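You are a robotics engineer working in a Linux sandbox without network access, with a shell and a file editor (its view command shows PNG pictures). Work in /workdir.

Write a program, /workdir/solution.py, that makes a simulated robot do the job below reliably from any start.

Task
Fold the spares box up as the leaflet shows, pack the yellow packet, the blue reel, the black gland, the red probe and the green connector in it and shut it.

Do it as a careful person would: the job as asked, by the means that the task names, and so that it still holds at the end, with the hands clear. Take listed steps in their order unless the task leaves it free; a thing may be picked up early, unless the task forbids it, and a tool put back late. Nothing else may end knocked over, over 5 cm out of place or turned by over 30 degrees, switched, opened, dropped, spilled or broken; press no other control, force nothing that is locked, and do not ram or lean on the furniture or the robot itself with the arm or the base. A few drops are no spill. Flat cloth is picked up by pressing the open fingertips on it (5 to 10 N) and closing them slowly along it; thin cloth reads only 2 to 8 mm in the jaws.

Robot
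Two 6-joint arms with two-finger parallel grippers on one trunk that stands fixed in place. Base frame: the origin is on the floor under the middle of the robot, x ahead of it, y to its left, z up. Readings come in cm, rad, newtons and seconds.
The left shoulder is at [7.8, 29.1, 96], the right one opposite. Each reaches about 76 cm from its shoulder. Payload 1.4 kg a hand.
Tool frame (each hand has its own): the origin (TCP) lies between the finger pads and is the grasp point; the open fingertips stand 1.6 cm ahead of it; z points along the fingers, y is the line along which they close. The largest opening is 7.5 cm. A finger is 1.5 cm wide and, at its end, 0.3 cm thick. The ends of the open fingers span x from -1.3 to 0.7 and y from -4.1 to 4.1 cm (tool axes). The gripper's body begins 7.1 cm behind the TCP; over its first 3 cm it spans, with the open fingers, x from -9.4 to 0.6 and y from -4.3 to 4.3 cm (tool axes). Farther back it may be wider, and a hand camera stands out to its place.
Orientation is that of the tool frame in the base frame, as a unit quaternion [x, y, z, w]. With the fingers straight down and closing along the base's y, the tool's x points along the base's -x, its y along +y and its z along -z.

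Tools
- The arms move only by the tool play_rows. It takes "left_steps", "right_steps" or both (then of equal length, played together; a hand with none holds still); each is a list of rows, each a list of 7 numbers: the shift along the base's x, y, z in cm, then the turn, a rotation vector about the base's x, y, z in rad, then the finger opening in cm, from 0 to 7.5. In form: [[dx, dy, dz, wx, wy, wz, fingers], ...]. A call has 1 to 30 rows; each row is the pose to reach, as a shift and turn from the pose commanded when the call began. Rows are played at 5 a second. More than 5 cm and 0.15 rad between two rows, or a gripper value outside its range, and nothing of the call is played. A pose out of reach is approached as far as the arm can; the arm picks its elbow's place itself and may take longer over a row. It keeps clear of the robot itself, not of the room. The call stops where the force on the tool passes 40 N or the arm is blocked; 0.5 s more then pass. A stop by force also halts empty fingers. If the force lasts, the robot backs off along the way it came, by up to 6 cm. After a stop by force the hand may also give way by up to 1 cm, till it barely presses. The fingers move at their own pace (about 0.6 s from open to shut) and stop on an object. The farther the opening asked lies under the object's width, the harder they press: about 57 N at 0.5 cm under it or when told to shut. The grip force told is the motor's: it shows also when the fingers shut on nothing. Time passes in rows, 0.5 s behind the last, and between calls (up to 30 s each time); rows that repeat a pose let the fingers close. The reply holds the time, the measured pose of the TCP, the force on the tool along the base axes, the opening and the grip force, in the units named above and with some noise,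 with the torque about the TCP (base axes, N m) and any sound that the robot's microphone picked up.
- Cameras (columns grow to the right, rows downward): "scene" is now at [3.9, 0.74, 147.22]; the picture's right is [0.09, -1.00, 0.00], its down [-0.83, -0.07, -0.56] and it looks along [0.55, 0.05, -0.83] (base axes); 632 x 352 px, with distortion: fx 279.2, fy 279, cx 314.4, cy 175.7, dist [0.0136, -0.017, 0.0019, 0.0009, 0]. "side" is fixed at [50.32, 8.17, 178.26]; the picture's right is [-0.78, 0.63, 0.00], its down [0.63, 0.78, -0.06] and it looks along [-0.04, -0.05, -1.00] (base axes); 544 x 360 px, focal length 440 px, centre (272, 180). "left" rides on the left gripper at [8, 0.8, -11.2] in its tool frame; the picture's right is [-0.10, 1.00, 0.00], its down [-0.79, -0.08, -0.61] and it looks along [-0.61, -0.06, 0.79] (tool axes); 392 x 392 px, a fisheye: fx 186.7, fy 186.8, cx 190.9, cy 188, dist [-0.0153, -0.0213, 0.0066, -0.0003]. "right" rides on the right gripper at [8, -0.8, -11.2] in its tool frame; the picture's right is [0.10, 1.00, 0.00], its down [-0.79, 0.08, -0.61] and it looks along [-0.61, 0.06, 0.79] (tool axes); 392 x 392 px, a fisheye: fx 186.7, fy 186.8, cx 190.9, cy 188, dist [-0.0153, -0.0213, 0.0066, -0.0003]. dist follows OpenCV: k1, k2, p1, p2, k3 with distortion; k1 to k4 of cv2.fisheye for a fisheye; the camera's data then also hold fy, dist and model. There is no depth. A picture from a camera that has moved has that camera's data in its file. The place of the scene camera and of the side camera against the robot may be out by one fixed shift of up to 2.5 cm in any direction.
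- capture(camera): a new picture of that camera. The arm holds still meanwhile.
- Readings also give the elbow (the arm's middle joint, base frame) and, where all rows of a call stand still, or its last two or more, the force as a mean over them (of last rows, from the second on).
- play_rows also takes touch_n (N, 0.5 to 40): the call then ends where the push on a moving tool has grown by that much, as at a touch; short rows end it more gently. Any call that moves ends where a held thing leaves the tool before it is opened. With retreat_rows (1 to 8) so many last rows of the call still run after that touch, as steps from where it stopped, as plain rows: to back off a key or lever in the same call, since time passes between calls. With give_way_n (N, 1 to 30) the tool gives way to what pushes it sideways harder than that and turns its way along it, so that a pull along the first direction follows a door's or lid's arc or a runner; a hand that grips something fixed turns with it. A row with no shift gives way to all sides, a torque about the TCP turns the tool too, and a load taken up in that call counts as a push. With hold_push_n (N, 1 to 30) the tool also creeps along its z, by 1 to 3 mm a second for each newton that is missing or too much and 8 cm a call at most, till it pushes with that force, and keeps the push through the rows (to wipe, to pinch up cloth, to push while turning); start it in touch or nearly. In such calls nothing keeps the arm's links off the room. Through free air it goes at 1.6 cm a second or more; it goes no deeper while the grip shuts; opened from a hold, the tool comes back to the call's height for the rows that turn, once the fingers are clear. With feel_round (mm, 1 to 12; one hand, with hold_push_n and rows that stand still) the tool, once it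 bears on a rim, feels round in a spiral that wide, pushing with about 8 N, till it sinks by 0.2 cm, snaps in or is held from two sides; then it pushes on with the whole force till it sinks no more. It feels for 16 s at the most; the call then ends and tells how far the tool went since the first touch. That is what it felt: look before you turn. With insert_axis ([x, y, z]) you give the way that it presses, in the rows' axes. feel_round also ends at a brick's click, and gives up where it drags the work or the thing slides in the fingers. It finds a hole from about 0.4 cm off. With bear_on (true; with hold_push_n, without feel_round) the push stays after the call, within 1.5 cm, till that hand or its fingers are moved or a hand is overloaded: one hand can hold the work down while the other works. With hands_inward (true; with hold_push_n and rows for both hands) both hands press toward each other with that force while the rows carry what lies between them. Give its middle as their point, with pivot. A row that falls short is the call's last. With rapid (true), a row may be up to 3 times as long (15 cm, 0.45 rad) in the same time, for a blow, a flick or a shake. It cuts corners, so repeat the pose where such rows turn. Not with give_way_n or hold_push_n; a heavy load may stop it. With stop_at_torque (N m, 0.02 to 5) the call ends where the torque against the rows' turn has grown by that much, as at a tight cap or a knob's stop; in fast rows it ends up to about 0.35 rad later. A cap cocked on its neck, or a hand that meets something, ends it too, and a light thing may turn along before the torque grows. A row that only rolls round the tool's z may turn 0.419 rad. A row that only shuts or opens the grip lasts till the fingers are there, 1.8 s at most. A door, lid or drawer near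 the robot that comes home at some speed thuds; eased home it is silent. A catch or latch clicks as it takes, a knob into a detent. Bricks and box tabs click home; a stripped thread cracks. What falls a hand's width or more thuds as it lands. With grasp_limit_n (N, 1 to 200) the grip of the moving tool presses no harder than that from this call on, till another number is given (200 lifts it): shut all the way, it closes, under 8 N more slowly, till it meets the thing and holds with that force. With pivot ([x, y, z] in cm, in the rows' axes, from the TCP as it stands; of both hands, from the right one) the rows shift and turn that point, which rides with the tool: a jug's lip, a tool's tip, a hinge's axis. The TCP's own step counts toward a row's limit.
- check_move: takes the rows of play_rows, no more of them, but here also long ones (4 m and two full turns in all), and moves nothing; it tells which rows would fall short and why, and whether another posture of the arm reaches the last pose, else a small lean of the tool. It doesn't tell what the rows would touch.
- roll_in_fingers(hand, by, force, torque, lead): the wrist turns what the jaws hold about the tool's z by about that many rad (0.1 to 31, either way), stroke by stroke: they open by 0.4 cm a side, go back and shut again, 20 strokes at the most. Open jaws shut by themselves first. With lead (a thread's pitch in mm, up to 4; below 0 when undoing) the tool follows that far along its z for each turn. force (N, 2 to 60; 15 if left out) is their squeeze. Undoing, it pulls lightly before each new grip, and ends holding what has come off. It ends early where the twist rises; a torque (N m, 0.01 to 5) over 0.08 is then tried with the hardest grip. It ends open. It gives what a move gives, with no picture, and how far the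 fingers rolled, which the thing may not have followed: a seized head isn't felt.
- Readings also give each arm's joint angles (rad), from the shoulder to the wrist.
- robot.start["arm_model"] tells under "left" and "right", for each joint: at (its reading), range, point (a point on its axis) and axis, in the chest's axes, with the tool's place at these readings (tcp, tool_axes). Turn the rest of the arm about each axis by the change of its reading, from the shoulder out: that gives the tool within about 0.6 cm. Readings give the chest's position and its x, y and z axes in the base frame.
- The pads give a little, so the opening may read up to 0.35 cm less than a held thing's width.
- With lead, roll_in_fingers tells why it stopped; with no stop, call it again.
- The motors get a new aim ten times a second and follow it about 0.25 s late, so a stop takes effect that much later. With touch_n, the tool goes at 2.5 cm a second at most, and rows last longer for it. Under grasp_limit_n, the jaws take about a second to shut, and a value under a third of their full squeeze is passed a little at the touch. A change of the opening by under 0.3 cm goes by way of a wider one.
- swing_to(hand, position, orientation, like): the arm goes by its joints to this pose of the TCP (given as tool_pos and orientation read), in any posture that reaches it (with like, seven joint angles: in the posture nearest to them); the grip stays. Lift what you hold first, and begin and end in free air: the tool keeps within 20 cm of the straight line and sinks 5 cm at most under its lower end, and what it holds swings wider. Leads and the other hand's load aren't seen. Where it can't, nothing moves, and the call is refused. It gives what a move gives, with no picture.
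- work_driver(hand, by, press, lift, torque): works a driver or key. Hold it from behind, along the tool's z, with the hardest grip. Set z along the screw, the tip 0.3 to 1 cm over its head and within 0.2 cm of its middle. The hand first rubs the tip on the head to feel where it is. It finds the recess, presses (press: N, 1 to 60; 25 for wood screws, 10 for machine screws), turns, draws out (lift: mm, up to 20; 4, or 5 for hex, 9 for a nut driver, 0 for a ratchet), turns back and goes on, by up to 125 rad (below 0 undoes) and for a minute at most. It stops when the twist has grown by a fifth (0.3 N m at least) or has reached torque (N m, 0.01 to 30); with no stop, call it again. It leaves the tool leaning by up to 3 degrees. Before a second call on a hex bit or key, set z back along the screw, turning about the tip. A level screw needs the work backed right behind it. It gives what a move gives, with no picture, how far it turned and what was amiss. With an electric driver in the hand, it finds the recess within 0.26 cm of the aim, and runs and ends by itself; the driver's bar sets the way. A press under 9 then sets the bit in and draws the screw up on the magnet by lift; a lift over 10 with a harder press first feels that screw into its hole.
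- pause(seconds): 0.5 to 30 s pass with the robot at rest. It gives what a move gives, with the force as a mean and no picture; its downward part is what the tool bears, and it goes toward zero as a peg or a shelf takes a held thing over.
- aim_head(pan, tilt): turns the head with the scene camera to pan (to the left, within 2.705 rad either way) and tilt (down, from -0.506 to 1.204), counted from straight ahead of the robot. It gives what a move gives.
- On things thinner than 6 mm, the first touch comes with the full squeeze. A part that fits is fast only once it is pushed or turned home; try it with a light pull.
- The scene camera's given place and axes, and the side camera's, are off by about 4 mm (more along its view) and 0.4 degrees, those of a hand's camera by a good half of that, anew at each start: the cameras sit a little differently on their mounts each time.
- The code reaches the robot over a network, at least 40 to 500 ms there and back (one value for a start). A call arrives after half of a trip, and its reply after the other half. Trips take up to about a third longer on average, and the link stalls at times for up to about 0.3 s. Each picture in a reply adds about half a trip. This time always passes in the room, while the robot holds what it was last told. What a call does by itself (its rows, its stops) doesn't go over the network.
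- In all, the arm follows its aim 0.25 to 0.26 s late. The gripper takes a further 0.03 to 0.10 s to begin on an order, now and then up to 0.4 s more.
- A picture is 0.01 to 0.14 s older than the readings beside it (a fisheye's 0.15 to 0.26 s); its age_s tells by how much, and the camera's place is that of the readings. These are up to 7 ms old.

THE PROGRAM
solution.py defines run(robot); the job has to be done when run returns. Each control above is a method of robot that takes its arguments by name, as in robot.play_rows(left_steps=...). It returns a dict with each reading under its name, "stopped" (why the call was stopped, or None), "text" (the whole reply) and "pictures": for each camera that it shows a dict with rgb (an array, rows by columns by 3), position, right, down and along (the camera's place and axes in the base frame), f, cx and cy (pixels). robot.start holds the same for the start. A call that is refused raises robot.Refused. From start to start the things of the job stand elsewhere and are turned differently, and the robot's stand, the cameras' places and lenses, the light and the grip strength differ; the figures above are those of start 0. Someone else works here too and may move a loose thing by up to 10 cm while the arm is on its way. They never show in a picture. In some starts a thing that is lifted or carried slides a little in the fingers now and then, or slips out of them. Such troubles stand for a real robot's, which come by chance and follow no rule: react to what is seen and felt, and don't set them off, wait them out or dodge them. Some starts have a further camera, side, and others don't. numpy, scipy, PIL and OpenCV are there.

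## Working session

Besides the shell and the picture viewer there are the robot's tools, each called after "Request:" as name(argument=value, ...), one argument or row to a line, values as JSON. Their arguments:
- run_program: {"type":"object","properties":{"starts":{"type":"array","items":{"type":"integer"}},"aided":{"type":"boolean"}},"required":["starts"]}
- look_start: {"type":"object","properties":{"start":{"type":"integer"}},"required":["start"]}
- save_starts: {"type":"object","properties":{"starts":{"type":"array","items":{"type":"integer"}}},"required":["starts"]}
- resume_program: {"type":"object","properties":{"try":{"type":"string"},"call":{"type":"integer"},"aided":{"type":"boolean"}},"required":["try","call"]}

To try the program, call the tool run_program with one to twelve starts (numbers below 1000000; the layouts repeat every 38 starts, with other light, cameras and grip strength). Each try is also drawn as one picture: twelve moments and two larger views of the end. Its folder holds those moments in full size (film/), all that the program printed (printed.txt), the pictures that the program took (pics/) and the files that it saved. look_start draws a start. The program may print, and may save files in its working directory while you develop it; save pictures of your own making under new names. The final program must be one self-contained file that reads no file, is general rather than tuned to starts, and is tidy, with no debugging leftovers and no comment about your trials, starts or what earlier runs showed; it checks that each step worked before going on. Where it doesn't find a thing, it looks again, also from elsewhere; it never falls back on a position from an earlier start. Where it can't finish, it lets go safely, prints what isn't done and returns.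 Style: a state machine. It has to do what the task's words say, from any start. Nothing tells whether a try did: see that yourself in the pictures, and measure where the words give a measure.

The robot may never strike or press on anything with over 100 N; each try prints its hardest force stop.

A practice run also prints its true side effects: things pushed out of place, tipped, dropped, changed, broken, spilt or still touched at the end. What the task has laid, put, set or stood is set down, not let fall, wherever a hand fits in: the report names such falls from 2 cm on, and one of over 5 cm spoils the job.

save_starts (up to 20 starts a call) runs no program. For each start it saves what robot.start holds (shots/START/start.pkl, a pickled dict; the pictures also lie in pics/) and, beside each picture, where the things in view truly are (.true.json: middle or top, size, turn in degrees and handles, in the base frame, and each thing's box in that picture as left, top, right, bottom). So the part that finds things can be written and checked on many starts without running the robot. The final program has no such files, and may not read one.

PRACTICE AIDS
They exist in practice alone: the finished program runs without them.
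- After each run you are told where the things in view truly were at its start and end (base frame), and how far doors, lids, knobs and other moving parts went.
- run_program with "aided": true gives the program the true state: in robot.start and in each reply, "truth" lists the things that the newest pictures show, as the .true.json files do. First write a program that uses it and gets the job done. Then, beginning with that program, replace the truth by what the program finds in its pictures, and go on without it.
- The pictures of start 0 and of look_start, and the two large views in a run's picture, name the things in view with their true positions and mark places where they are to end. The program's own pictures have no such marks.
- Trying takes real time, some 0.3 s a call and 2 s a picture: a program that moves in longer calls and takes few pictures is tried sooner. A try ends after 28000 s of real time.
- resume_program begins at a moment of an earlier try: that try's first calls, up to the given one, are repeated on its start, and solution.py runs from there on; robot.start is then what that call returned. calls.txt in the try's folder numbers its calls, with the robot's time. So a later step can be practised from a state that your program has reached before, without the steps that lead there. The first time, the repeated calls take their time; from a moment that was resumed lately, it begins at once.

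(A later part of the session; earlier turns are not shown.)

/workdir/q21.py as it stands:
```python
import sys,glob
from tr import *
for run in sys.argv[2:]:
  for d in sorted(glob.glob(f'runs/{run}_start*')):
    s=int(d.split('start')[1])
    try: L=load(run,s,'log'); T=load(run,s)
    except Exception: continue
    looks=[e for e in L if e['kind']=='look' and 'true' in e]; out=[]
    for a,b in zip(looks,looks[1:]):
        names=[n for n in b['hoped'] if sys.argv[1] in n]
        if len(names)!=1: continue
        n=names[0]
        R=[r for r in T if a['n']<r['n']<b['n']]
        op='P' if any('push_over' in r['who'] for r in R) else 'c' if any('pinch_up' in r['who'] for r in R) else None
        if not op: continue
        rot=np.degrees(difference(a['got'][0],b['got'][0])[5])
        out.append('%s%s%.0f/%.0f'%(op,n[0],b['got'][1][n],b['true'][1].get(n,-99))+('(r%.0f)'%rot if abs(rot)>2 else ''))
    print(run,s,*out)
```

Request:
run_program(
  starts=[85,65,67,92,74,140,129,71,77],
  aided=true,
)

```text
start 85: the program ran to its end; ended at 760 s after 404 calls; force stops 1, the hardest at 40 N; side effects: none; picture: runs/074_start85/film.png
truly, at the start (base frame, cm): spares box middle [49.0, 10.4, 72.1], turned -175.0 degrees; yellow packet middle [58.5, 35.2, 73.0], turned 157.0 degrees; spares box inside top [49.0, 10.2, 72.3], turned -175.0 degrees; blue reel middle [48.7, 37.1, 72.9], turned -30.0 degrees; black gland middle [39.0, 34.2, 73.1], turned 119.0 degrees; red probe middle [31.3, 2.1, 73.0], turned -2.0 degrees; green connector middle [46.6, -25.9, 73.0], turned 1.0 degrees; spares box right back ear middle [38.2, -0.3, 72.1], turned to 0.0 degrees (shut 90.0, open 0.0); spares box right front ear middle [36.5,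 19.1, 72.1], turned to -0.0 degrees (shut 90.0, open 0.0); spares box right side middle [37.3, 9.3, 72.1], turned to 0.0 degrees (shut 90.0, open 0.0); spares box right lid wing middle [40.1, -9.7, 72.1], turned to 0.0 degrees (shut 90.0, open 0.0); spares box inner wall middle [47.6, 25.8, 72.1], turned to -0.0 degrees (shut 90.0, open 0.0); spares box wall top middle [47.9, 23.0, 72.1], turned to -0.0 degrees (shut 90.0, open 0.0); spares box front wall middle [48.1, 20.1, 72.1], turned to -0.0 degrees (shut 90.0, open 0.0); spares box back wall middle [49.9, 0.7, 72.1], turned to -0.0 degrees (shut 90.0, open 0.0); spares box lid middle [50.7, -8.5, 72.1], turned to -0.0 degrees (shut 90.0, open 0.0)
truly, at the end (base frame, cm): spares box middle [40.3, 0.5, 72.2], turned 176.0 degrees; yellow packet middle [58.5, 35.2, 73.0], turned 157.0 degrees; spares box inside top [40.3, 0.4, 72.3], turned 176.0 degrees; blue reel middle [48.7, 37.1, 72.9], turned -30.0 degrees; black gland middle [39.0, 34.2, 73.1], turned 119.0 degrees; red probe middle [31.8, 40.2, 73.0], turned 111.0 degrees; green connector middle [52.8, -31.1, 73.0], turned -1.0 degrees; spares box lid flap middle [38.5, -27.1, 72.2], turned to 1.1 degrees (shut 90.0, open 0.0); spares box right lid wing middle [30.5, -18.1, 74.1], turned to 94.8 degrees (shut 90.0, open 0.0); spares box inner wall middle [41.4, 15.9, 72.2], turned to 0.1 degrees (shut 90.0, open 0.0); spares box wall top middle [41.2, 13.1, 72.2], turned to -0.1 degrees (shut 90.0, open 0.0); spares box right front ear middle [29.3, 11.0, 72.2], turned to 0.1 degrees (shut 90.0, open 0.0); spares box lid middle [39.1, -18.4, 72.1], turned to 0.0 degrees (shut 90.0, open 0.0); spares box front wall middle [41.0, 10.2, 72.2], turned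 to -0.0 degrees (shut 90.0, open 0.0); spares box left lid wing middle [47.8, -19.3, 74.1], turned to 88.2 degrees (shut 90.0, open 0.0); surge arrester socket middle [37.0, -48.5, 74.3], turned -83.0 degrees
truly, parts that move: spares box right back ear turns from 90 (shut) to 0 (open) degrees: 0 at the start, 0 to 0.2 on the way, 0.2 at the end; spares box right front ear turns from 90 (shut) to 0 (open) degrees: -0 at the start, -0 to 0.1 on the way, 0.1 at the end; spares box right side turns from 90 (shut) to 0 (open) degrees: 0 at the start, 0 to 0.2 on the way, 0.2 at the end; spares box right lid wing turns from 90 (shut) to 0 (open) degrees: 0 at the start, 0 to 159.5 on the way, 94.8 at the end; spares box inner wall turns from 90 (shut) to 0 (open) degrees: -0 at the start, -0 to 0.2 on the way, 0.1 at the end; spares box wall top turns from 90 (shut) to 0 (open) degrees: -0 at the start, -0.2 to -0 on the way, -0.1 at the end; spares box front wall turns from 90 (shut) to 0 (open) degrees: -0 at the start, -0 to 0.2 on the way, -0 at the end; spares box back wall turns from 90 (shut) to 0 (open) degrees: -0 at the start, -0.9 to -0 on the way, -0 at the end

start 65: the program ran to its end; ended at 567 s after 278 calls; force stops 0; side effects: none; picture: runs/074_start65/film.png
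truly, at the start (base frame, cm): spares box middle [47.9, 10.5, 72.1], turned -170.0 degrees; yellow packet middle [34.3, 35.0, 73.0], turned 79.0 degrees; spares box inside top [48.0, 10.4, 72.3], turned -170.0 degrees; blue reel middle [64.6, 38.4, 72.9], turned -112.0 degrees; black gland middle [49.2, 35.3, 73.1], turned 127.0 degrees; red probe middle [54.0, -29.8, 73.0], turned -69.0 degrees; green connector middle [45.5, -38.1, 73.0], turned 150.0 degrees; surge arrester socket middle [37.0, -53.5, 74.3], turned -83.0 degrees; black plug-in fuse middle [35.0, -61.0, 73.1], turned -86.0 degrees; black fuse holder middle [50.0, -55.5, 75.1], turned -94.0 degrees; red plug-in fuse middle [35.0, -67.0, 73.1], turned -98.0 degrees; red fuse holder middle [50.0, -61.5, 75.1], turned -85.0 degrees; spares box right lid wing middle [40.7, -10.2, 72.1], turned to 0.0 degrees (shut 90.0, open 0.0); spares box inner wall middle [45.3, 25.8, 72.1], turned to -0.0 degrees (shut 90.0, open 0.0); spares box lid flap middle [52.6, -16.7, 72.1], turned to 0.0 degrees (shut 90.0, open 0.0)
truly, at the end (base frame, cm): spares box middle [39.3, -1.0, 72.2], turned 177.0 degrees; yellow packet middle [34.3, 35.0, 73.0], turned 79.0 degrees; spares box inside top [39.3, -1.1, 72.3], turned 177.0 degrees; blue reel middle [64.6, 38.4, 72.9], turned -112.0 degrees; black gland middle [49.2, 35.3, 73.1], turned 127.0 degrees; red probe middle [54.0, -29.8, 73.0], turned -69.0 degrees; green connector middle [45.5, -38.1, 73.0], turned 150.0 degrees; spares box lid flap middle [37.9, -28.6, 72.2], turned to 1.1 degrees (shut 90.0, open 0.0); spares box right lid wing middle [29.9, -19.8, 74.1], turned to 96.2 degrees (shut 90.0, open 0.0); spares box inner wall middle [40.0, 14.5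, 72.2], turned to 0.2 degrees (shut 90.0, open 0.0); spares box wall top middle [39.9, 11.6, 72.2], turned to -0.1 degrees (shut 90.0, open 0.0); spares box lid middle [38.4, -19.9, 72.1], turned to 0.0 degrees (shut 90.0, open 0.0); spares box right front ear middle [28.0, 9.3, 72.2], turned to 0.2 degrees (shut 90.0, open 0.0); spares box front wall middle [39.7, 8.8, 72.2], turned to -0.0 degrees (shut 90.0, open 0.0); spares box left lid wing middle [46.8, -20.6, 74.1], turned to 96.7 degrees (shut 90.0, open 0.0); surge arrester socket middle [37.0, -53.5, 74.3], turned -83.0 degrees
truly, parts that move: spares box right lid wing turns from 90 (shut) to 0 (open) degrees: 0 at the start, 0 to 161.8 on the way, 96.2 at the end; spares box inner wall turns from 90 (shut) to 0 (open) degrees: -0 at the start, -0 to 0.3 on the way, 0.2 at the end; spares box lid flap turns from 90 (shut) to 0 (open) degrees: 0 at the start, 0 to 2 on the way, 1.1 at the end; spares box right front ear turns from 90 (shut) to 0 (open) degrees: -0 at the start, -0 to 0.2 on the way, 0.2 at the end; spares box wall top turns from 90 (shut) to 0 (open) degrees: -0 at the start, -0.2 to -0 on the way, -0.1 at the end; spares box front wall turns from 90 (shut) to 0 (open) degrees: -0 at the start, -0 to 0.2 on the way, -0 at the end; spares box lid turns from 90 (shut) to 0 (open) degrees: -0 at the start, -2 to 0.1 on the way, 0 at the end; spares box right back ear turns from 90 (shut) to 0 (open) degrees: 0 at the start, 0 to 0.2 on the way, 0.2 at the end

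start 67: the program ran to its end; ended at 712 s after 322 calls; force stops 0; side effects: none; picture: runs/074_start67/film.png
truly, at the start (base frame, cm): spares box middle [45.7, -9.7, 72.1], turned -173.0 degrees; yellow packet middle [57.2, 13.2, 73.0], turned -139.0 degrees; spares box inside top [45.7, -9.8, 72.3], turned -173.0 degrees; blue reel middle [60.9, 21.1, 72.9], turned 78.0 degrees; black gland middle [39.0, 24.4, 73.1], turned 165.0 degrees; red probe middle [62.6, -42.2, 73.0], turned -105.0 degrees; green connector middle [33.2, -25.1, 73.0], turned -71.0 degrees; spares box right back ear middle [35.3, -20.7, 72.1], turned to 0.0 degrees (shut 90.0, open 0.0); spares box right side middle [34.1, -11.1, 72.1], turned to 0.0 degrees (shut 90.0, open 0.0); spares box back wall middle [46.9, -19.3, 72.1], turned to -0.0 degrees (shut 90.0, open 0.0); spares box right lid wing middle [37.5, -30.0, 72.1], turned to 0.0 degrees (shut 90.0, open 0.0); spares box right front ear middle [32.9, -1.4, 72.1], turned to -0.0 degrees (shut 90.0, open 0.0); spares box lid middle [48.0, -28.4, 72.1], turned to -0.0 degrees (shut 90.0, open 0.0); spares box front wall middle [44.5, 0.0, 72.1], turned to -0.0 degrees (shut 90.0, open 0.0); spares box wall top middle [44.2, 2.9, 72.1], turned to -0.0 degrees (shut 90.0, open 0.0); spares box left back ear middle [58.5, -17.9, 72.1], turned to 0.0 degrees (shut 90.0, open 0.0)
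truly, at the end (base frame, cm): spares box middle [40.0, -0.6, 72.2], turned 179.0 degrees; yellow packet middle [51.9, 24.4, 73.0], turned 174.0 degrees; spares box inside top [40.0, -0.8, 72.3], turned 179.0 degrees; blue reel middle [60.9, 21.1, 72.9], turned 78.0 degrees; black gland middle [36.5, -43.2, 73.1], turned 33.0 degrees; red probe middle [62.6, -42.2, 73.0], turned -105.0 degrees; green connector middle [45.1, -47.2, 73.0], turned 156.0 degrees; spares box lid flap middle [39.6, -28.3, 72.2], turned to 0.8 degrees (shut 90.0, open 0.0); spares box right lid wing middle [31.2, -19.7, 74.1], turned to 95.3 degrees (shut 90.0, open 0.0); spares box inner wall middle [40.3, 14.8, 72.2], turned to -0.0 degrees (shut 90.0, open 0.0); spares box wall top middle [40.2, 12.0, 72.2], turned to -0.0 degrees (shut 90.0, open 0.0); spares box lid middle [39.7, -19.6, 72.2], turned to 0.0 degrees (shut 90.0, open 0.0); spares box right front ear middle [28.5, 9.3, 72.2], turned to 0.1 degrees (shut 90.0, open 0.0); spares box front wall middle [40.2, 9.1, 72.2], turned to 0.0 degrees (shut 90.0, open 0.0); spares box left lid wing middle [48.2, -20.0, 74.1], turned to 98.0 degrees (shut 90.0, open 0.0); spares box right back ear middle [28.2, -10.1, 72.2], turned to 0.2 degrees (shut 90.0, open 0.0)
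truly, parts that move: spares box right back ear turns from 90 (shut) to 0 (open) degrees: 0 at the start, 0 to 0.2 on the way, 0.2 at the end; spares box right side turns from 90 (shut) to 0 (open) degrees: 0 at the start, 0 to 0 on the way, 0 at the end; spares box back wall turns from 90 (shut) to 0 (open) degrees: -0 at the start, -0.2 to -0 on the way, -0 at the end; spares box right lid wing turns from 90 (shut) to 0 (open) degrees: 0 at the start, 0 to 160.1 on the way, 95.3 at the end; spares box right front ear turns from 90 (shut) to 0 (open) degrees: -0 at the start, -0 to 0.1 on the way, 0.1 at the end; spares box lid turns from 90 (shut) to 0 (open) degrees: -0 at the start, -0 to 0.1 on the way, 0 at the end; spares box front wall turns from 90 (shut) to 0 (open) degrees: -0 at the start, -0 to 0.1 on the way, 0 at the end; spares box wall top turns from 90 (shut) to 0 (open) degrees: -0 at the start, -0 to -0 on the way, -0 at the end

start 92: the program ran to its end; ended at 507 s after 221 calls; force stops 0; side effects: none; picture: runs/074_start92/film.png
truly, at the start (base frame, cm): spares box middle [46.2, -10.8, 72.1], turned 170.0 degrees; yellow packet middle [36.5, 21.9, 73.0], turned -141.0 degrees; spares box inside top [46.1, -11.0, 72.3], turned 170.0 degrees; blue reel middle [51.8, 19.7, 72.9], turned -176.0 degrees; black gland middle [58.6, 22.4, 73.1], turned 3.0 degrees; red probe middle [56.0, -41.7, 73.0], turned 170.0 degrees; green connector middle [42.5, -54.4, 73.0], turned -51.0 degrees; spares box right lid wing middle [32.3, -27.8, 72.1], turned to 0.0 degrees (shut 90.0, open 0.0); spares box right back ear middle [32.9, -18.2, 72.1], turned to 0.0 degrees (shut 90.0, open 0.0); spares box lid middle [42.8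, -29.4, 72.1], turned to -0.0 degrees (shut 90.0, open 0.0); spares box back wall middle [44.4, -20.4, 72.1], turned to -0.0 degrees (shut 90.0, open 0.0); spares box right side middle [34.6, -8.7, 72.1], turned to 0.0 degrees (shut 90.0, open 0.0); spares box lid flap middle [41.3, -38.0, 72.1], turned to 0.0 degrees (shut 90.0, open 0.0); spares box left lid wing middle [53.2, -31.6, 72.1], turned to 0.0 degrees (shut 90.0, open 0.0); spares box left back ear middle [56.0, -22.4, 72.1], turned to 0.0 degrees (shut 90.0, open 0.0); spares box right front ear middle [36.4, 0.9, 72.1], turned to -0.0 degrees (shut 90.0, open 0.0)
truly, at the end (base frame, cm): spares box middle [41.3, -1.3, 72.2], turned 177.0 degrees; yellow packet middle [36.7, -47.1, 73.0], turned 150.0 degrees; spares box inside top [41.3, -1.5, 72.3], turned 177.0 degrees; blue reel middle [51.0, 26.1, 72.9], turned 179.0 degrees; black gland middle [57.4, 18.3, 73.1], turned -48.0 degrees; red probe middle [50.3, -49.2, 73.0], turned 166.0 degrees; green connector middle [42.5, -54.4, 73.0], turned -51.0 degrees; spares box lid flap middle [40.1, -29.0, 72.2], turned to 0.3 degrees (shut 90.0, open 0.0); spares box right lid wing middle [31.9, -20.1, 74.1], turned to 95.2 degrees (shut 90.0, open 0.0); spares box inner wall middle [42.1, 14.1, 72.2], turned to 0.0 degrees (shut 90.0, open 0.0); spares box wall top middle [41.9, 11.3, 72.2], turned to -0.1 degrees (shut 90.0, open 0.0); spares box lid middle [40.5, -20.2, 72.2], turned to 0.0 degrees (shut 90.0, open 0.0); spares box right front ear middle [30.1, 9.0, 72.2], turned to 0.0 degrees (shut 90.0, open 0.0); spares box front wall middle [41.8, 8.4, 72.2], turned to 0.0 degrees (shut 90.0, open 0.0); spares box left lid wing middle [48.7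, -20.9, 74.0], turned to 103.1 degrees (shut 90.0, open 0.0); spares box back wall middle [40.9, -11.0, 72.2], turned to -0.0 degrees (shut 90.0, open 0.0)
truly, parts that move: spares box right lid wing turns from 90 (shut) to 0 (open) degrees: 0 at the start, 0 to 160 on the way, 95.2 at the end; spares box right back ear turns from 90 (shut) to 0 (open) degrees: 0 at the start, 0 to 0.1 on the way, 0.1 at the end; spares box lid turns from 90 (shut) to 0 (open) degrees: -0 at the start, -0 to 0.1 on the way, 0 at the end; spares box back wall turns from 90 (shut) to 0 (open) degrees: -0 at the start, -0.1 to -0 on the way, -0 at the end; spares box right side turns from 90 (shut) to 0 (open) degrees: 0 at the start, 0 to 0.1 on the way, 0.1 at the end; spares box lid flap turns from 90 (shut) to 0 (open) degrees: 0 at the start, 0 to 0.3 on the way, 0.3 at the end; spares box left lid wing turns from 90 (shut) to 0 (open) degrees: 0 at the start, 0 to 172 on the way, 103.1 at the end; spares box left back ear turns from 90 (shut) to 0 (open) degrees: 0 at the start, 0 to 0.1 on the way, 0.1 at the end

start 74: the program ran to its end; ended at 534 s after 262 calls; force stops 0; side effects: none; picture: runs/074_start74/film.png
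truly, at the start (base frame, cm): spares box middle [50.0, -20.2, 72.1], turned -28.0 degrees; yellow packet middle [63.5, 19.6, 73.0], turned -40.0 degrees; spares box inside top [50.1, -20.1, 72.3], turned -28.0 degrees; blue reel middle [41.7, 5.9, 72.9], turned 10.0 degrees; black gland middle [40.6, 19.8, 73.1], turned 13.0 degrees; red probe middle [43.4, -52.9, 73.0], turned -30.0 degrees; green connector middle [33.3, -40.9, 73.0], turned -69.0 degrees; spares box left front ear middle [35.1, -23.4, 72.1], turned to -0.0 degrees (shut 90.0, open 0.0); spares box inner wall middle [42.8, -33.9, 72.1], turned to -0.0 degrees (shut 90.0, open 0.0); spares box wall top middle [44.1, -31.4, 72.1], turned to -0.0 degrees (shut 90.0, open 0.0); spares box left side middle [39.6, -14.8, 72.1], turned to 0.0 degrees (shut 90.0, open 0.0); spares box front wall middle [45.5, -28.8, 72.1], turned to -0.0 degrees (shut 90.0, open 0.0); spares box left back ear middle [44.1, -6.2, 72.1], turned to 0.0 degrees (shut 90.0, open 0.0); spares box right front ear middle [55.8, -34.3, 72.1], turned to -0.0 degrees (shut 90.0, open 0.0); spares box back wall middle [54.5, -11.6, 72.1], turned to -0.0 degrees (shut 90.0, open 0.0); spares box right side middle [60.4, -25.6, 72.1], turned to 0.0 degrees (shut 90.0, open 0.0)
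truly, at the end (base frame, cm): spares box middle [40.5, -6.2, 72.2], turned -2.0 degrees; yellow packet middle [51.2, -46.3, 73.0], turned -20.0 degrees; spares box inside top [40.5, -6.0, 72.3], turned -2.0 degrees; blue reel middle [36.4, -59.9, 72.9], turned -35.0 degrees; black gland middle [54.4, 24.9, 73.1], turned 90.0 degrees; red probe middle [43.4, -52.9, 73.0], turned -30.0 degrees; green connector middle [33.3, -40.9, 73.0], turned -69.0 degrees; spares box left lid wing middle [32.7, 13.4, 74.1], turned to 95.6 degrees (shut 90.0, open 0.0); spares box inner wall middle [39.9, -21.6, 72.2], turned to 0.1 degrees (shut 90.0, open 0.0); spares box lid flap middle [41.5, 21.5, 72.2], turned to 1.0 degrees (shut 90.0, open 0.0); spares box wall top middle [40.0, -18.8, 72.2], turned to -0.1 degrees (shut 90.0, open 0.0); spares box front wall middle [40.1, -15.9, 72.2], turned to 0.0 degrees (shut 90.0, open 0.0); spares box lid middle [41.2, 12.8, 72.1], turned to 0.1 degrees (shut 90.0, open 0.0); spares box left front ear middle [28.4, -15.5, 72.2], turned to 0.0 degrees (shut 90.0, open 0.0); spares box right lid wing middle [49.5, 12.8, 74.0], turned to 103.0 degrees (shut 90.0, open 0.0); spares box right front ear middle [51.8, -16.3, 72.2], turned to 0.0 degrees (shut 90.0, open 0.0)
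truly, parts that move: spares box left front ear turns from 90 (shut) to 0 (open) degrees: -0 at the start, -0 to 0.1 on the way, 0 at the end; spares box inner wall turns from 90 (shut) to 0 (open) degrees: -0 at the start, -0 to 0.4 on the way, 0.1 at the end; spares box wall top turns from 90 (shut) to 0 (open) degrees: -0 at the start, -0.3 to -0 on the way, -0.1 at the end; spares box left side turns from 90 (shut) to 0 (open) degrees: 0 at the start, 0 to 0.2 on the way, 0.2 at the end; spares box front wall turns from 90 (shut) to 0 (open) degrees: -0 at the start, -0.1 to -0 on the way, 0 at the end; spares box left back ear turns from 90 (shut) to 0 (open) degrees: 0 at the start, 0 to 0.1 on the way, 0.1 at the end; spares box right front ear turns from 90 (shut) to 0 (open) degrees: -0 at the start, -0 to 0.1 on the way, 0 at the end; spares box back wall turns from 90 (shut) to 0 (open) degrees: -0 at the start, -0.1 to -0 on the way, -0.1 at the end

start 140: the program ran to its end; ended at 342 s after 175 calls; force stops 0; side effects: none; picture: runs/074_start140/film.png
truly, at the start (base frame, cm): spares box middle [35.8, 6.0, 72.1], turned 176.0 degrees; yellow packet middle [42.2, 29.3, 73.0], turned 75.0 degrees; spares box inside top [35.8, 5.9, 72.3], turned 176.0 degrees; blue reel middle [52.6, 25.9, 72.9], turned -140.0 degrees; black gland middle [36.5, 40.8, 73.1], turned 116.0 degrees; red probe middle [49.6, -24.9, 73.0], turned 46.0 degrees; green connector middle [36.6, -39.8, 73.0], turned 40.0 degrees; spares box right front ear middle [24.8, 16.5, 72.1], turned to -0.0 degrees (shut 90.0, open 0.0); spares box front wall middle [36.5, 15.7, 72.1], turned to -0.0 degrees (shut 90.0, open 0.0); spares box wall top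 middle [36.7, 18.6, 72.1], turned to -0.0 degrees (shut 90.0, open 0.0); spares box inner wall middle [36.9, 21.5, 72.1], turned to -0.0 degrees (shut 90.0, open 0.0); spares box right back ear middle [23.5, -2.8, 72.1], turned to 0.0 degrees (shut 90.0, open 0.0); spares box right lid wing middle [23.9, -12.4, 72.1], turned to 0.0 degrees (shut 90.0, open 0.0); spares box right side middle [24.1, 6.8, 72.1], turned to 0.0 degrees (shut 90.0, open 0.0); spares box back wall middle [35.2, -3.7, 72.1], turned to -0.0 degrees (shut 90.0, open 0.0); spares box lid middle [34.6, -12.9, 72.1], turned to -0.0 degrees (shut 90.0, open 0.0)
truly, at the end (base frame, cm): spares box middle [39.2, -0.5, 72.2], turned 177.0 degrees; yellow packet middle [42.2, 29.3, 73.0], turned 75.0 degrees; spares box inside top [39.2, -0.7, 72.3], turned 177.0 degrees; blue reel middle [52.6, 25.9, 72.9], turned -140.0 degrees; black gland middle [36.5, 40.8, 73.1], turned 116.0 degrees; red probe middle [53.7, -31.1, 73.0], turned 91.0 degrees; green connector middle [36.6, -39.8, 73.0], turned 40.0 degrees; spares box lid flap middle [37.7, -28.2, 72.2], turned to 0.5 degrees (shut 90.0, open 0.0); spares box right lid wing middle [29.7, -19.3, 74.1], turned to 94.8 degrees (shut 90.0, open 0.0); spares box inner wall middle [40.0, 14.9, 72.2], turned to 0.1 degrees (shut 90.0, open 0.0); spares box wall top middle [39.8, 12.1, 72.2], turned to -0.1 degrees (shut 90.0, open 0.0); spares box lid middle [38.2, -19.4, 72.2], turned to 0.0 degrees (shut 90.0, open 0.0); spares box right front ear middle [28.0, 9.8, 72.2], turned to 0.0 degrees (shut 90.0, open 0.0); spares box left lid wing middle [46.4, -20.2, 74.0], turned to 103.0 degrees (shut 90.0, open 0.0); spares box front wall middle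 [39.7, 9.2, 72.2], turned to 0.0 degrees (shut 90.0, open 0.0); surge arrester socket middle [32.0, -53.5, 74.3], turned -83.0 degrees
truly, parts that move: spares box right front ear turns from 90 (shut) to 0 (open) degrees: -0 at the start, -0 to -0 on the way, 0 at the end; spares box front wall turns from 90 (shut) to 0 (open) degrees: -0 at the start, -0 to -0 on the way, 0 at the end; spares box wall top turns from 90 (shut) to 0 (open) degrees: -0 at the start, -0.1 to -0 on the way, -0.1 at the end; spares box inner wall turns from 90 (shut) to 0 (open) degrees: -0 at the start, -0 to 0.1 on the way, 0.1 at the end; spares box right back ear turns from 90 (shut) to 0 (open) degrees: 0 at the start, 0 to 0.1 on the way, 0.1 at the end; spares box right lid wing turns from 90 (shut) to 0 (open) degrees: 0 at the start, 0 to 159.3 on the way, 94.8 at the end; spares box right side turns from 90 (shut) to 0 (open) degrees: 0 at the start, 0 to 0.1 on the way, 0.1 at the end; spares box back wall turns from 90 (shut) to 0 (open) degrees: -0 at the start, -0.1 to -0 on the way, -0 at the end

start 129: the program ran to its end; ended at 532 s after 307 calls; force stops 0; side effects: none; picture: runs/074_start129/film.png
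truly, at the start (base frame, cm): spares box middle [46.5, -10.3, 72.1], turned -29.0 degrees; yellow packet middle [43.2, 19.6, 73.0], turned -161.0 degrees; spares box inside top [46.6, -10.1, 72.3], turned -29.0 degrees; blue reel middle [34.8, 20.6, 72.9], turned -84.0 degrees; black gland middle [47.7, 27.8, 73.1], turned -148.0 degrees; red probe middle [44.7, -52.2, 73.0], turned -106.0 degrees; green connector middle [51.1, -33.5, 73.0], turned 73.0 degrees; spares box inner wall middle [39.0, -23.8, 72.1], turned to -0.0 degrees (shut 90.0, open 0.0); spares box wall top middle [40.4, -21.3, 72.1], turned to -0.0 degrees (shut 90.0, open 0.0); spares box front wall middle [41.8, -18.8, 72.1], turned to -0.0 degrees (shut 90.0, open 0.0); spares box left front ear middle [31.6, -13.1, 72.1], turned to -0.0 degrees (shut 90.0, open 0.0); spares box right front ear middle [52.0, -24.5, 72.1], turned to -0.0 degrees (shut 90.0, open 0.0); spares box left back ear middle [41.0, 3.9, 72.1], turned to 0.0 degrees (shut 90.0, open 0.0); spares box left side middle [36.3, -4.6, 72.1], turned to 0.0 degrees (shut 90.0, open 0.0); spares box left lid wing middle [46.6, 11.7, 72.1], turned to 0.0 degrees (shut 90.0, open 0.0); spares box right side middle [56.8, -16.0, 72.1], turned to 0.0 degrees (shut 90.0, open 0.0)
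truly, at the end (base frame, cm): spares box middle [38.5, -1.4, 72.2], turned -1.0 degrees; yellow packet middle [57.2, 28.3, 73.0], turned 178.0 degrees; spares box inside top [38.5, -1.2, 72.3], turned -1.0 degrees; blue reel middle [28.8, 33.0, 72.9], turned -42.0 degrees; black gland middle [34.2, -31.5, 73.1], turned 85.0 degrees; red probe middle [44.7, -52.2, 73.0], turned -106.0 degrees; green connector middle [51.1, -33.5, 73.0], turned 73.0 degrees; spares box lid flap middle [38.8, 26.3, 72.2], turned to 0.5 degrees (shut 90.0, open 0.0); spares box left lid wing middle [30.2, 18.0, 74.1], turned to 96.1 degrees (shut 90.0, open 0.0); spares box inner wall middle [38.4, -16.8, 72.2], turned to 0.1 degrees (shut 90.0, open 0.0); spares box wall top middle [38.4, -14.0, 72.2], turned to -0.1 degrees (shut 90.0, open 0.0); spares box lid middle [38.7, 17.6, 72.1], turned to 0.0 degrees (shut 90.0, open 0.0); spares box left front ear middle [26.7, -11.0, 72.2], turned to 0.0 degrees (shut 90.0, open 0.0); spares box front wall middle [38.4, -11.1, 72.2], turned to 0.0 degrees (shut 90.0, open 0.0); spares box right lid wing middle [47.2, 17.8, 74.1], turned to 96.2 degrees (shut 90.0, open 0.0); spares box left back ear middle [26.9, 8.5, 72.2], turned to 0.2 degrees (shut 90.0, open 0.0)
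truly, parts that move: spares box inner wall turns from 90 (shut) to 0 (open) degrees: -0 at the start, -0 to 0.2 on the way, 0.1 at the end; spares box wall top turns from 90 (shut) to 0 (open) degrees: -0 at the start, -0.1 to -0 on the way, -0.1 at the end; spares box front wall turns from 90 (shut) to 0 (open) degrees: -0 at the start, -0 to 0.1 on the way, 0 at the end; spares box left front ear turns from 90 (shut) to 0 (open) degrees: -0 at the start, -0 to -0 on the way, 0 at the end; spares box right front ear turns from 90 (shut) to 0 (open) degrees: -0 at the start, -0 to 0.1 on the way, 0 at the end; spares box left back ear turns from 90 (shut) to 0 (open) degrees: 0 at the start, 0 to 0.2 on the way, 0.2 at the end; spares box left side turns from 90 (shut) to 0 (open) degrees: 0 at the start, 0 to 0.2 on the way, 0.2 at the end; spares box left lid wing turns from 90 (shut) to 0 (open) degrees: 0 at the start, 0 to 161.5 on the way, 96.1 at the end

start 71: the program ran to its end; ended at 453 s after 229 calls; force stops 0; side effects: none; picture: runs/074_start71/film.png
truly, at the start (base frame, cm): spares box middle [39.9, 2.1, 72.1], turned -176.0 degrees; yellow packet middle [37.2, 27.1, 73.0], turned 24.0 degrees; spares box inside top [39.9, 1.9, 72.3], turned -176.0 degrees; blue reel middle [60.2, 26.9, 72.9], turned -42.0 degrees; black gland middle [33.8, 36.4, 73.1], turned 178.0 degrees; red probe middle [52.7, -43.5, 73.0], turned 3.0 degrees; green connector middle [60.2, -18.3, 73.0], turned -63.0 degrees; spares box right front ear middle [27.5, 11.0, 72.1], turned to -0.0 degrees (shut 90.0, open 0.0); spares box inner wall middle [38.8, 17.5, 72.1], turned to -0.0 degrees (shut 90.0, open 0.0); spares box wall top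 middle [39.0, 14.7, 72.1], turned to -0.0 degrees (shut 90.0, open 0.0); spares box front wall middle [39.2, 11.8, 72.1], turned to -0.0 degrees (shut 90.0, open 0.0); surge arrester socket middle [37.0, -58.5, 74.3], turned -83.0 degrees; spares box right side middle [28.2, 1.3, 72.1], turned to 0.0 degrees (shut 90.0, open 0.0); black plug-in fuse middle [35.0, -66.0, 73.1], turned -86.0 degrees; spares box left front ear middle [50.9, 12.7, 72.1], turned to -0.0 degrees (shut 90.0, open 0.0); spares box lid flap middle [41.9, -25.5, 72.1], turned to 0.0 degrees (shut 90.0, open 0.0)
truly, at the end (base frame, cm): spares box middle [40.4, 0.0, 72.2], turned 177.0 degrees; yellow packet middle [44.2, 32.1, 73.0], turned 3.0 degrees; spares box inside top [40.4, -0.2, 72.3], turned 177.0 degrees; blue reel middle [60.2, 26.9, 72.9], turned -42.0 degrees; black gland middle [33.8, 36.4, 73.1], turned 178.0 degrees; red probe middle [52.7, -43.5, 73.0], turned 3.0 degrees; green connector middle [53.3, -32.2, 73.0], turned -92.0 degrees; spares box lid flap middle [38.9, -27.7, 72.2], turned to 1.3 degrees (shut 90.0, open 0.0); spares box right lid wing middle [31.0, -18.8, 74.1], turned to 99.1 degrees (shut 90.0, open 0.0); spares box inner wall middle [41.3, 15.4, 72.2], turned to 0.1 degrees (shut 90.0, open 0.0); spares box wall top middle [41.2, 12.6, 72.2], turned to 0.1 degrees (shut 90.0, open 0.0); spares box lid middle [39.4, -18.9, 72.2], turned to 0.1 degrees (shut 90.0, open 0.0); spares box right front ear middle [29.3, 10.4, 72.2], turned to 0.3 degrees (shut 90.0, open 0.0); spares box front wall middle [41.0, 9.7, 72.2], turned to 0.0 degrees (shut 90.0, open 0.0); spares box left lid wing middle [47.8, -19.7, 74.1], turned to 98.0 degrees (shut 90.0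, open 0.0); spares box back wall middle [39.9, -9.7, 72.2], turned to -0.1 degrees (shut 90.0, open 0.0)
truly, parts that move: spares box right front ear turns from 90 (shut) to 0 (open) degrees: -0 at the start, -0 to 0.4 on the way, 0.3 at the end; spares box inner wall turns from 90 (shut) to 0 (open) degrees: -0 at the start, -0 to 0.1 on the way, 0.1 at the end; spares box wall top turns from 90 (shut) to 0 (open) degrees: -0 at the start, -0.1 to 0.1 on the way, 0.1 at the end; spares box front wall turns from 90 (shut) to 0 (open) degrees: -0 at the start, -0 to 0.3 on the way, 0 at the end; spares box right side turns from 90 (shut) to 0 (open) degrees: 0 at the start, 0 to 0.2 on the way, 0.2 at the end; spares box left front ear turns from 90 (shut) to 0 (open) degrees: -0 at the start, -0 to 0.1 on the way, 0.1 at the end; spares box lid flap turns from 90 (shut) to 0 (open) degrees: 0 at the start, 0 to 3.1 on the way, 1.3 at the end; spares box right lid wing turns from 90 (shut) to 0 (open) degrees: 0 at the start, 0 to 166.1 on the way, 99.1 at the end

start 77: the program ran to its end; ended at 1246 s after 585 calls; force stops 0; side effects: none; picture: runs/074_start77/film.png
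truly, at the start (base frame, cm): spares box middle [50.7, 3.8, 72.1], turned 169.0 degrees; yellow packet middle [45.0, 30.3, 73.0], turned 104.0 degrees; spares box inside top [50.6, 3.7, 72.3], turned 169.0 degrees; blue reel middle [32.5, 26.9, 72.9], turned 44.0 degrees; black gland middle [41.5, 21.1, 73.1], turned 57.0 degrees; red probe middle [42.5, -35.6, 73.0], turned -149.0 degrees; green connector middle [59.3, -34.0, 73.0], turned -146.0 degrees; spares box right lid wing middle [36.5, -13.0, 72.1], turned to 0.0 degrees (shut 90.0, open 0.0); spares box right back ear middle [37.3, -3.4, 72.1], turned to 0.0 degrees (shut 90.0, open 0.0); spares box right front ear middle [41.1, 15.7, 72.1], turned to -0.0 degrees (shut 90.0, open 0.0); spares box right side middle [39.2, 6.1, 72.1], turned to 0.0 degrees (shut 90.0, open 0.0); spares box lid middle [47.0, -14.7, 72.1], turned to -0.0 degrees (shut 90.0, open 0.0); spares box back wall middle [48.8, -5.7, 72.1], turned to -0.0 degrees (shut 90.0, open 0.0); spares box wall top middle [53.1, 16.2, 72.1], turned to -0.0 degrees (shut 90.0, open 0.0); spares box inner wall middle [53.7, 19.0, 72.1], turned to -0.0 degrees (shut 90.0, open 0.0); spares box lid flap middle [45.3, -23.3, 72.1], turned to 0.0 degrees (shut 90.0, open 0.0)
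truly, at the end (base frame, cm): spares box middle [39.5, -0.5, 72.2], turned 176.0 degrees; yellow packet middle [45.0, 30.3, 73.0], turned 104.0 degrees; spares box inside top [39.5, -0.7, 72.3], turned 176.0 degrees; blue reel middle [55.8, 29.0, 72.9], turned 44.0 degrees; black gland middle [35.5, 30.6, 73.1], turned 92.0 degrees; red probe middle [42.5, -35.6, 73.0], turned -149.0 degrees; green connector middle [59.3, -34.0, 73.0], turned -146.0 degrees; spares box lid flap middle [37.7, -28.2, 72.2], turned to 0.5 degrees (shut 90.0, open 0.0); spares box right lid wing middle [29.8, -19.2, 74.1], turned to 97.5 degrees (shut 90.0, open 0.0); spares box inner wall middle [40.6, 14.9, 72.2], turned to 0.0 degrees (shut 90.0, open 0.0); spares box wall top middle [40.4, 12.0, 72.2], turned to -0.1 degrees (shut 90.0, open 0.0); spares box lid middle [38.2, -19.4, 72.2], turned to 0.1 degrees (shut 90.0, open 0.0); spares box right front ear middle [28.5, 10.0, 72.2], turned to 0.1 degrees (shut 90.0, open 0.0); spares box front wall middle [40.2, 9.2, 72.2], turned to 0.0 degrees (shut 90.0, open 0.0); spares box left lid wing middle [46.8, -20.3, 74.1], turned to 91.6 degrees (shut 90.0, open 0.0); spares box back wall middle [38.9, -10.3, 72.2], turned to -0.1 degrees (shut 90.0, open 0.0)
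truly, parts that move: spares box right lid wing turns from 90 (shut) to 0 (open) degrees: 0 at the start, 0 to 162.7 on the way, 97.5 at the end; spares box right back ear turns from 90 (shut) to 0 (open) degrees: 0 at the start, 0 to 0.2 on the way, 0.1 at the end; spares box right front ear turns from 90 (shut) to 0 (open) degrees: -0 at the start, -0 to 0.3 on the way, 0.1 at the end; spares box right side turns from 90 (shut) to 0 (open) degrees: 0 at the start, 0 to 0.1 on the way, 0.1 at the end; spares box lid turns from 90 (shut) to 0 (open) degrees: -0 at the start, -0.5 to 0.7 on the way, 0.1 at the end; spares box back wall turns from 90 (shut) to 0 (open) degrees: -0 at the start, -0.1 to 0.2 on the way, -0.1 at the end; spares box wall top turns from 90 (shut) to 0 (open) degrees: -0 at the start, -0.1 to -0 on the way, -0.1 at the end; spares box inner wall turns from 90 (shut) to 0 (open) degrees: -0 at the start, -0 to 0.2 on the way, 0 at the end
```

```bash
cd /workdir && sed -i "s/op='P' if any/op='O' if any('pinch_over' in r['who'] for r in R) else 'P' if any/" q21.py; python3 q21.py wing 074; grep -c drag runs/074*/printed.txt | tr '\n' ' '; grep STOP runs/074*/printed.txt | cut -c1-120
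```

```text
074 129 cr4/3 cr25/24 cr36/36 cr66/70 cl0/0 cl1/1 cl2/1 cl16/16 cl33/32 cl58/60 cl70/71 Or98/96 Ol100/96
074 140 cl8/10 cl23/26 cr12/14 cr32/35 cr62/69 Pl101/103 Or102/95
074 65 cl1/0 cl2/2 cl1/0 cl10/10 cl30/29 cl70/69 cr12/14 cr34/34 cr66/71(r-3) Ol76/78(r-9) Ol96/97 Or99/96
074 67 cl7/7 cl12/13 cl23/24 cl30/31(r-2) cl70/71 cr18/20 cr36/35 cr66/71(r-2) Ol78/81(r-8) Ol94/98 Or100/95
074 71 cl12/12 cl29/29 cl43/43 cl72/72 cr19/21 cr39/39 cr66/70(r-5) Ol100/98 Or102/99
074 74 cr3/3 cr25/24 cl14/16 cl37/36 cl68/69 Pr104/103 Ol98/96
074 77 cl4/4 cl8/9 cl27/28 cl42/42(r-2) cl66/71(r-3) cr20/20 cr35/35 cr68/71 Ol72/80(r-7) Ol80/87(r-10) Ol82/87(r-4) Ol86/92(r-9) Or68/95 Or68/97 Or68/98 Or68/98 Or68/98 Or106/98
074 85 cl10/11 cl30/30 cl70/71 cr13/15 cr33/35 cr60/66(r-3) Ol76/79(r-8) Ol86/88(r-9) Ol88/88(r-4) Or96/95
074 92 cl3/4 cl23/23 cr21/23 cr37/40 cr66/70 Pl100/103 Or101/95
runs/074_start129/printed.txt:2 runs/074_start140/printed.txt:1 runs/074_start65/printed.txt:5 runs/074_start67/printed.txt:5 runs/074_start71/printed.txt:2 runs/074_start74/printed.txt:2 runs/074_start77/printed.txt:15 runs/074_start85/printed.txt:12 runs/074_start92/printed.txt:1 runs/074_start140/printed.txt:   STOP 76 row 10 (right hand): the arm was blocked (hand on something outside); [-0.1, -0
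runs/074_start65/printed.txt:   STOP 198 row 7 (right hand): the held thing left the tool; the commanded pose  [1.9, 0.0
runs/074_start67/printed.txt:   STOP 236 row 7 (right hand): the held thing left the tool; the commanded pose  [0.1, -1.
runs/074_start67/printed.txt:   STOP 309 row 8 (right hand): the held thing left the tool; the commanded pose  [0.6, -0.
runs/074_start71/printed.txt:   STOP 97 row 10 (right hand): the arm was blocked (hand on something outside); [0.3, 1.1,
runs/074_start74/printed.txt:   STOP 117 row 27 (left hand): the arm was blocked (hand on something outside);  [-0.4, -0
runs/074_start74/printed.txt:   STOP 170 row 10 (left hand): the arm was blocked (hand on something outside);  [-0.4, 0.
runs/074_start74/printed.txt:   STOP 171 row 1 (left hand): the held thing left the tool; the commanded pose i [-0.2, 0.
runs/074_start77/printed.txt:   STOP 77 row 10 (right hand): the arm was blocked (hand on something outside); [-1.2, -0.
runs/074_start77/printed.txt:   STOP 101 row 10 (right hand): the arm was blocked (hand on something outside); [-0.1, 0.
runs/074_start77/printed.txt:   STOP 139 row 10 (right hand): the arm was blocked (hand on something outside); [-0.3, 0.
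runs/074_start77/printed.txt:   STOP 178 row 9 (right hand): the arm was blocked; the commanded pose is now th [0.5, -0.
runs/074_start77/printed.txt:   STOP 291 row 7 (right hand): the held thing left the tool; the commanded pose  [0.3, 0.8
runs/074_start77/printed.txt:   STOP 338 row 9 (right hand): the arm was blocked; the commanded pose is now th [1.2, 0.0
runs/074_start77/printed.txt:   STOP 397 row 14 (right hand): the arm was blocked (hand on something outside); [-0.1, 0.
runs/074_start77/printed.txt:   STOP 444 row 9 (right hand): the arm was blocked; the commanded pose is now th [0.4, -0.
runs/074_start85/printed.txt:   STOP 89 row 10 (right hand): the arm was blocked (hand on something outside); [0.7, -0.1
runs/074_start85/printed.txt:   STOP 113 row 10 (right hand): the arm was blocked (hand on something outside); [-0.4, 0.
runs/074_start85/printed.txt:   STOP 181 row 1 (right hand): the force on the tool passed its limit at 40 N (t [-0.2, 0.
runs/074_start85/printed.txt:   STOP 214 row 7 (right hand): the held thing left the tool; the commanded pose  [0.9, -0.
runs/074_start85/printed.txt:   STOP 274 row 9 (right hand): the arm was blocked; the commanded pose is now th [0.3, -0.
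runs/074_start85/printed.txt:   STOP 336 row 14 (right hand): the arm was blocked (hand on something outside); [-0.5, -0
```

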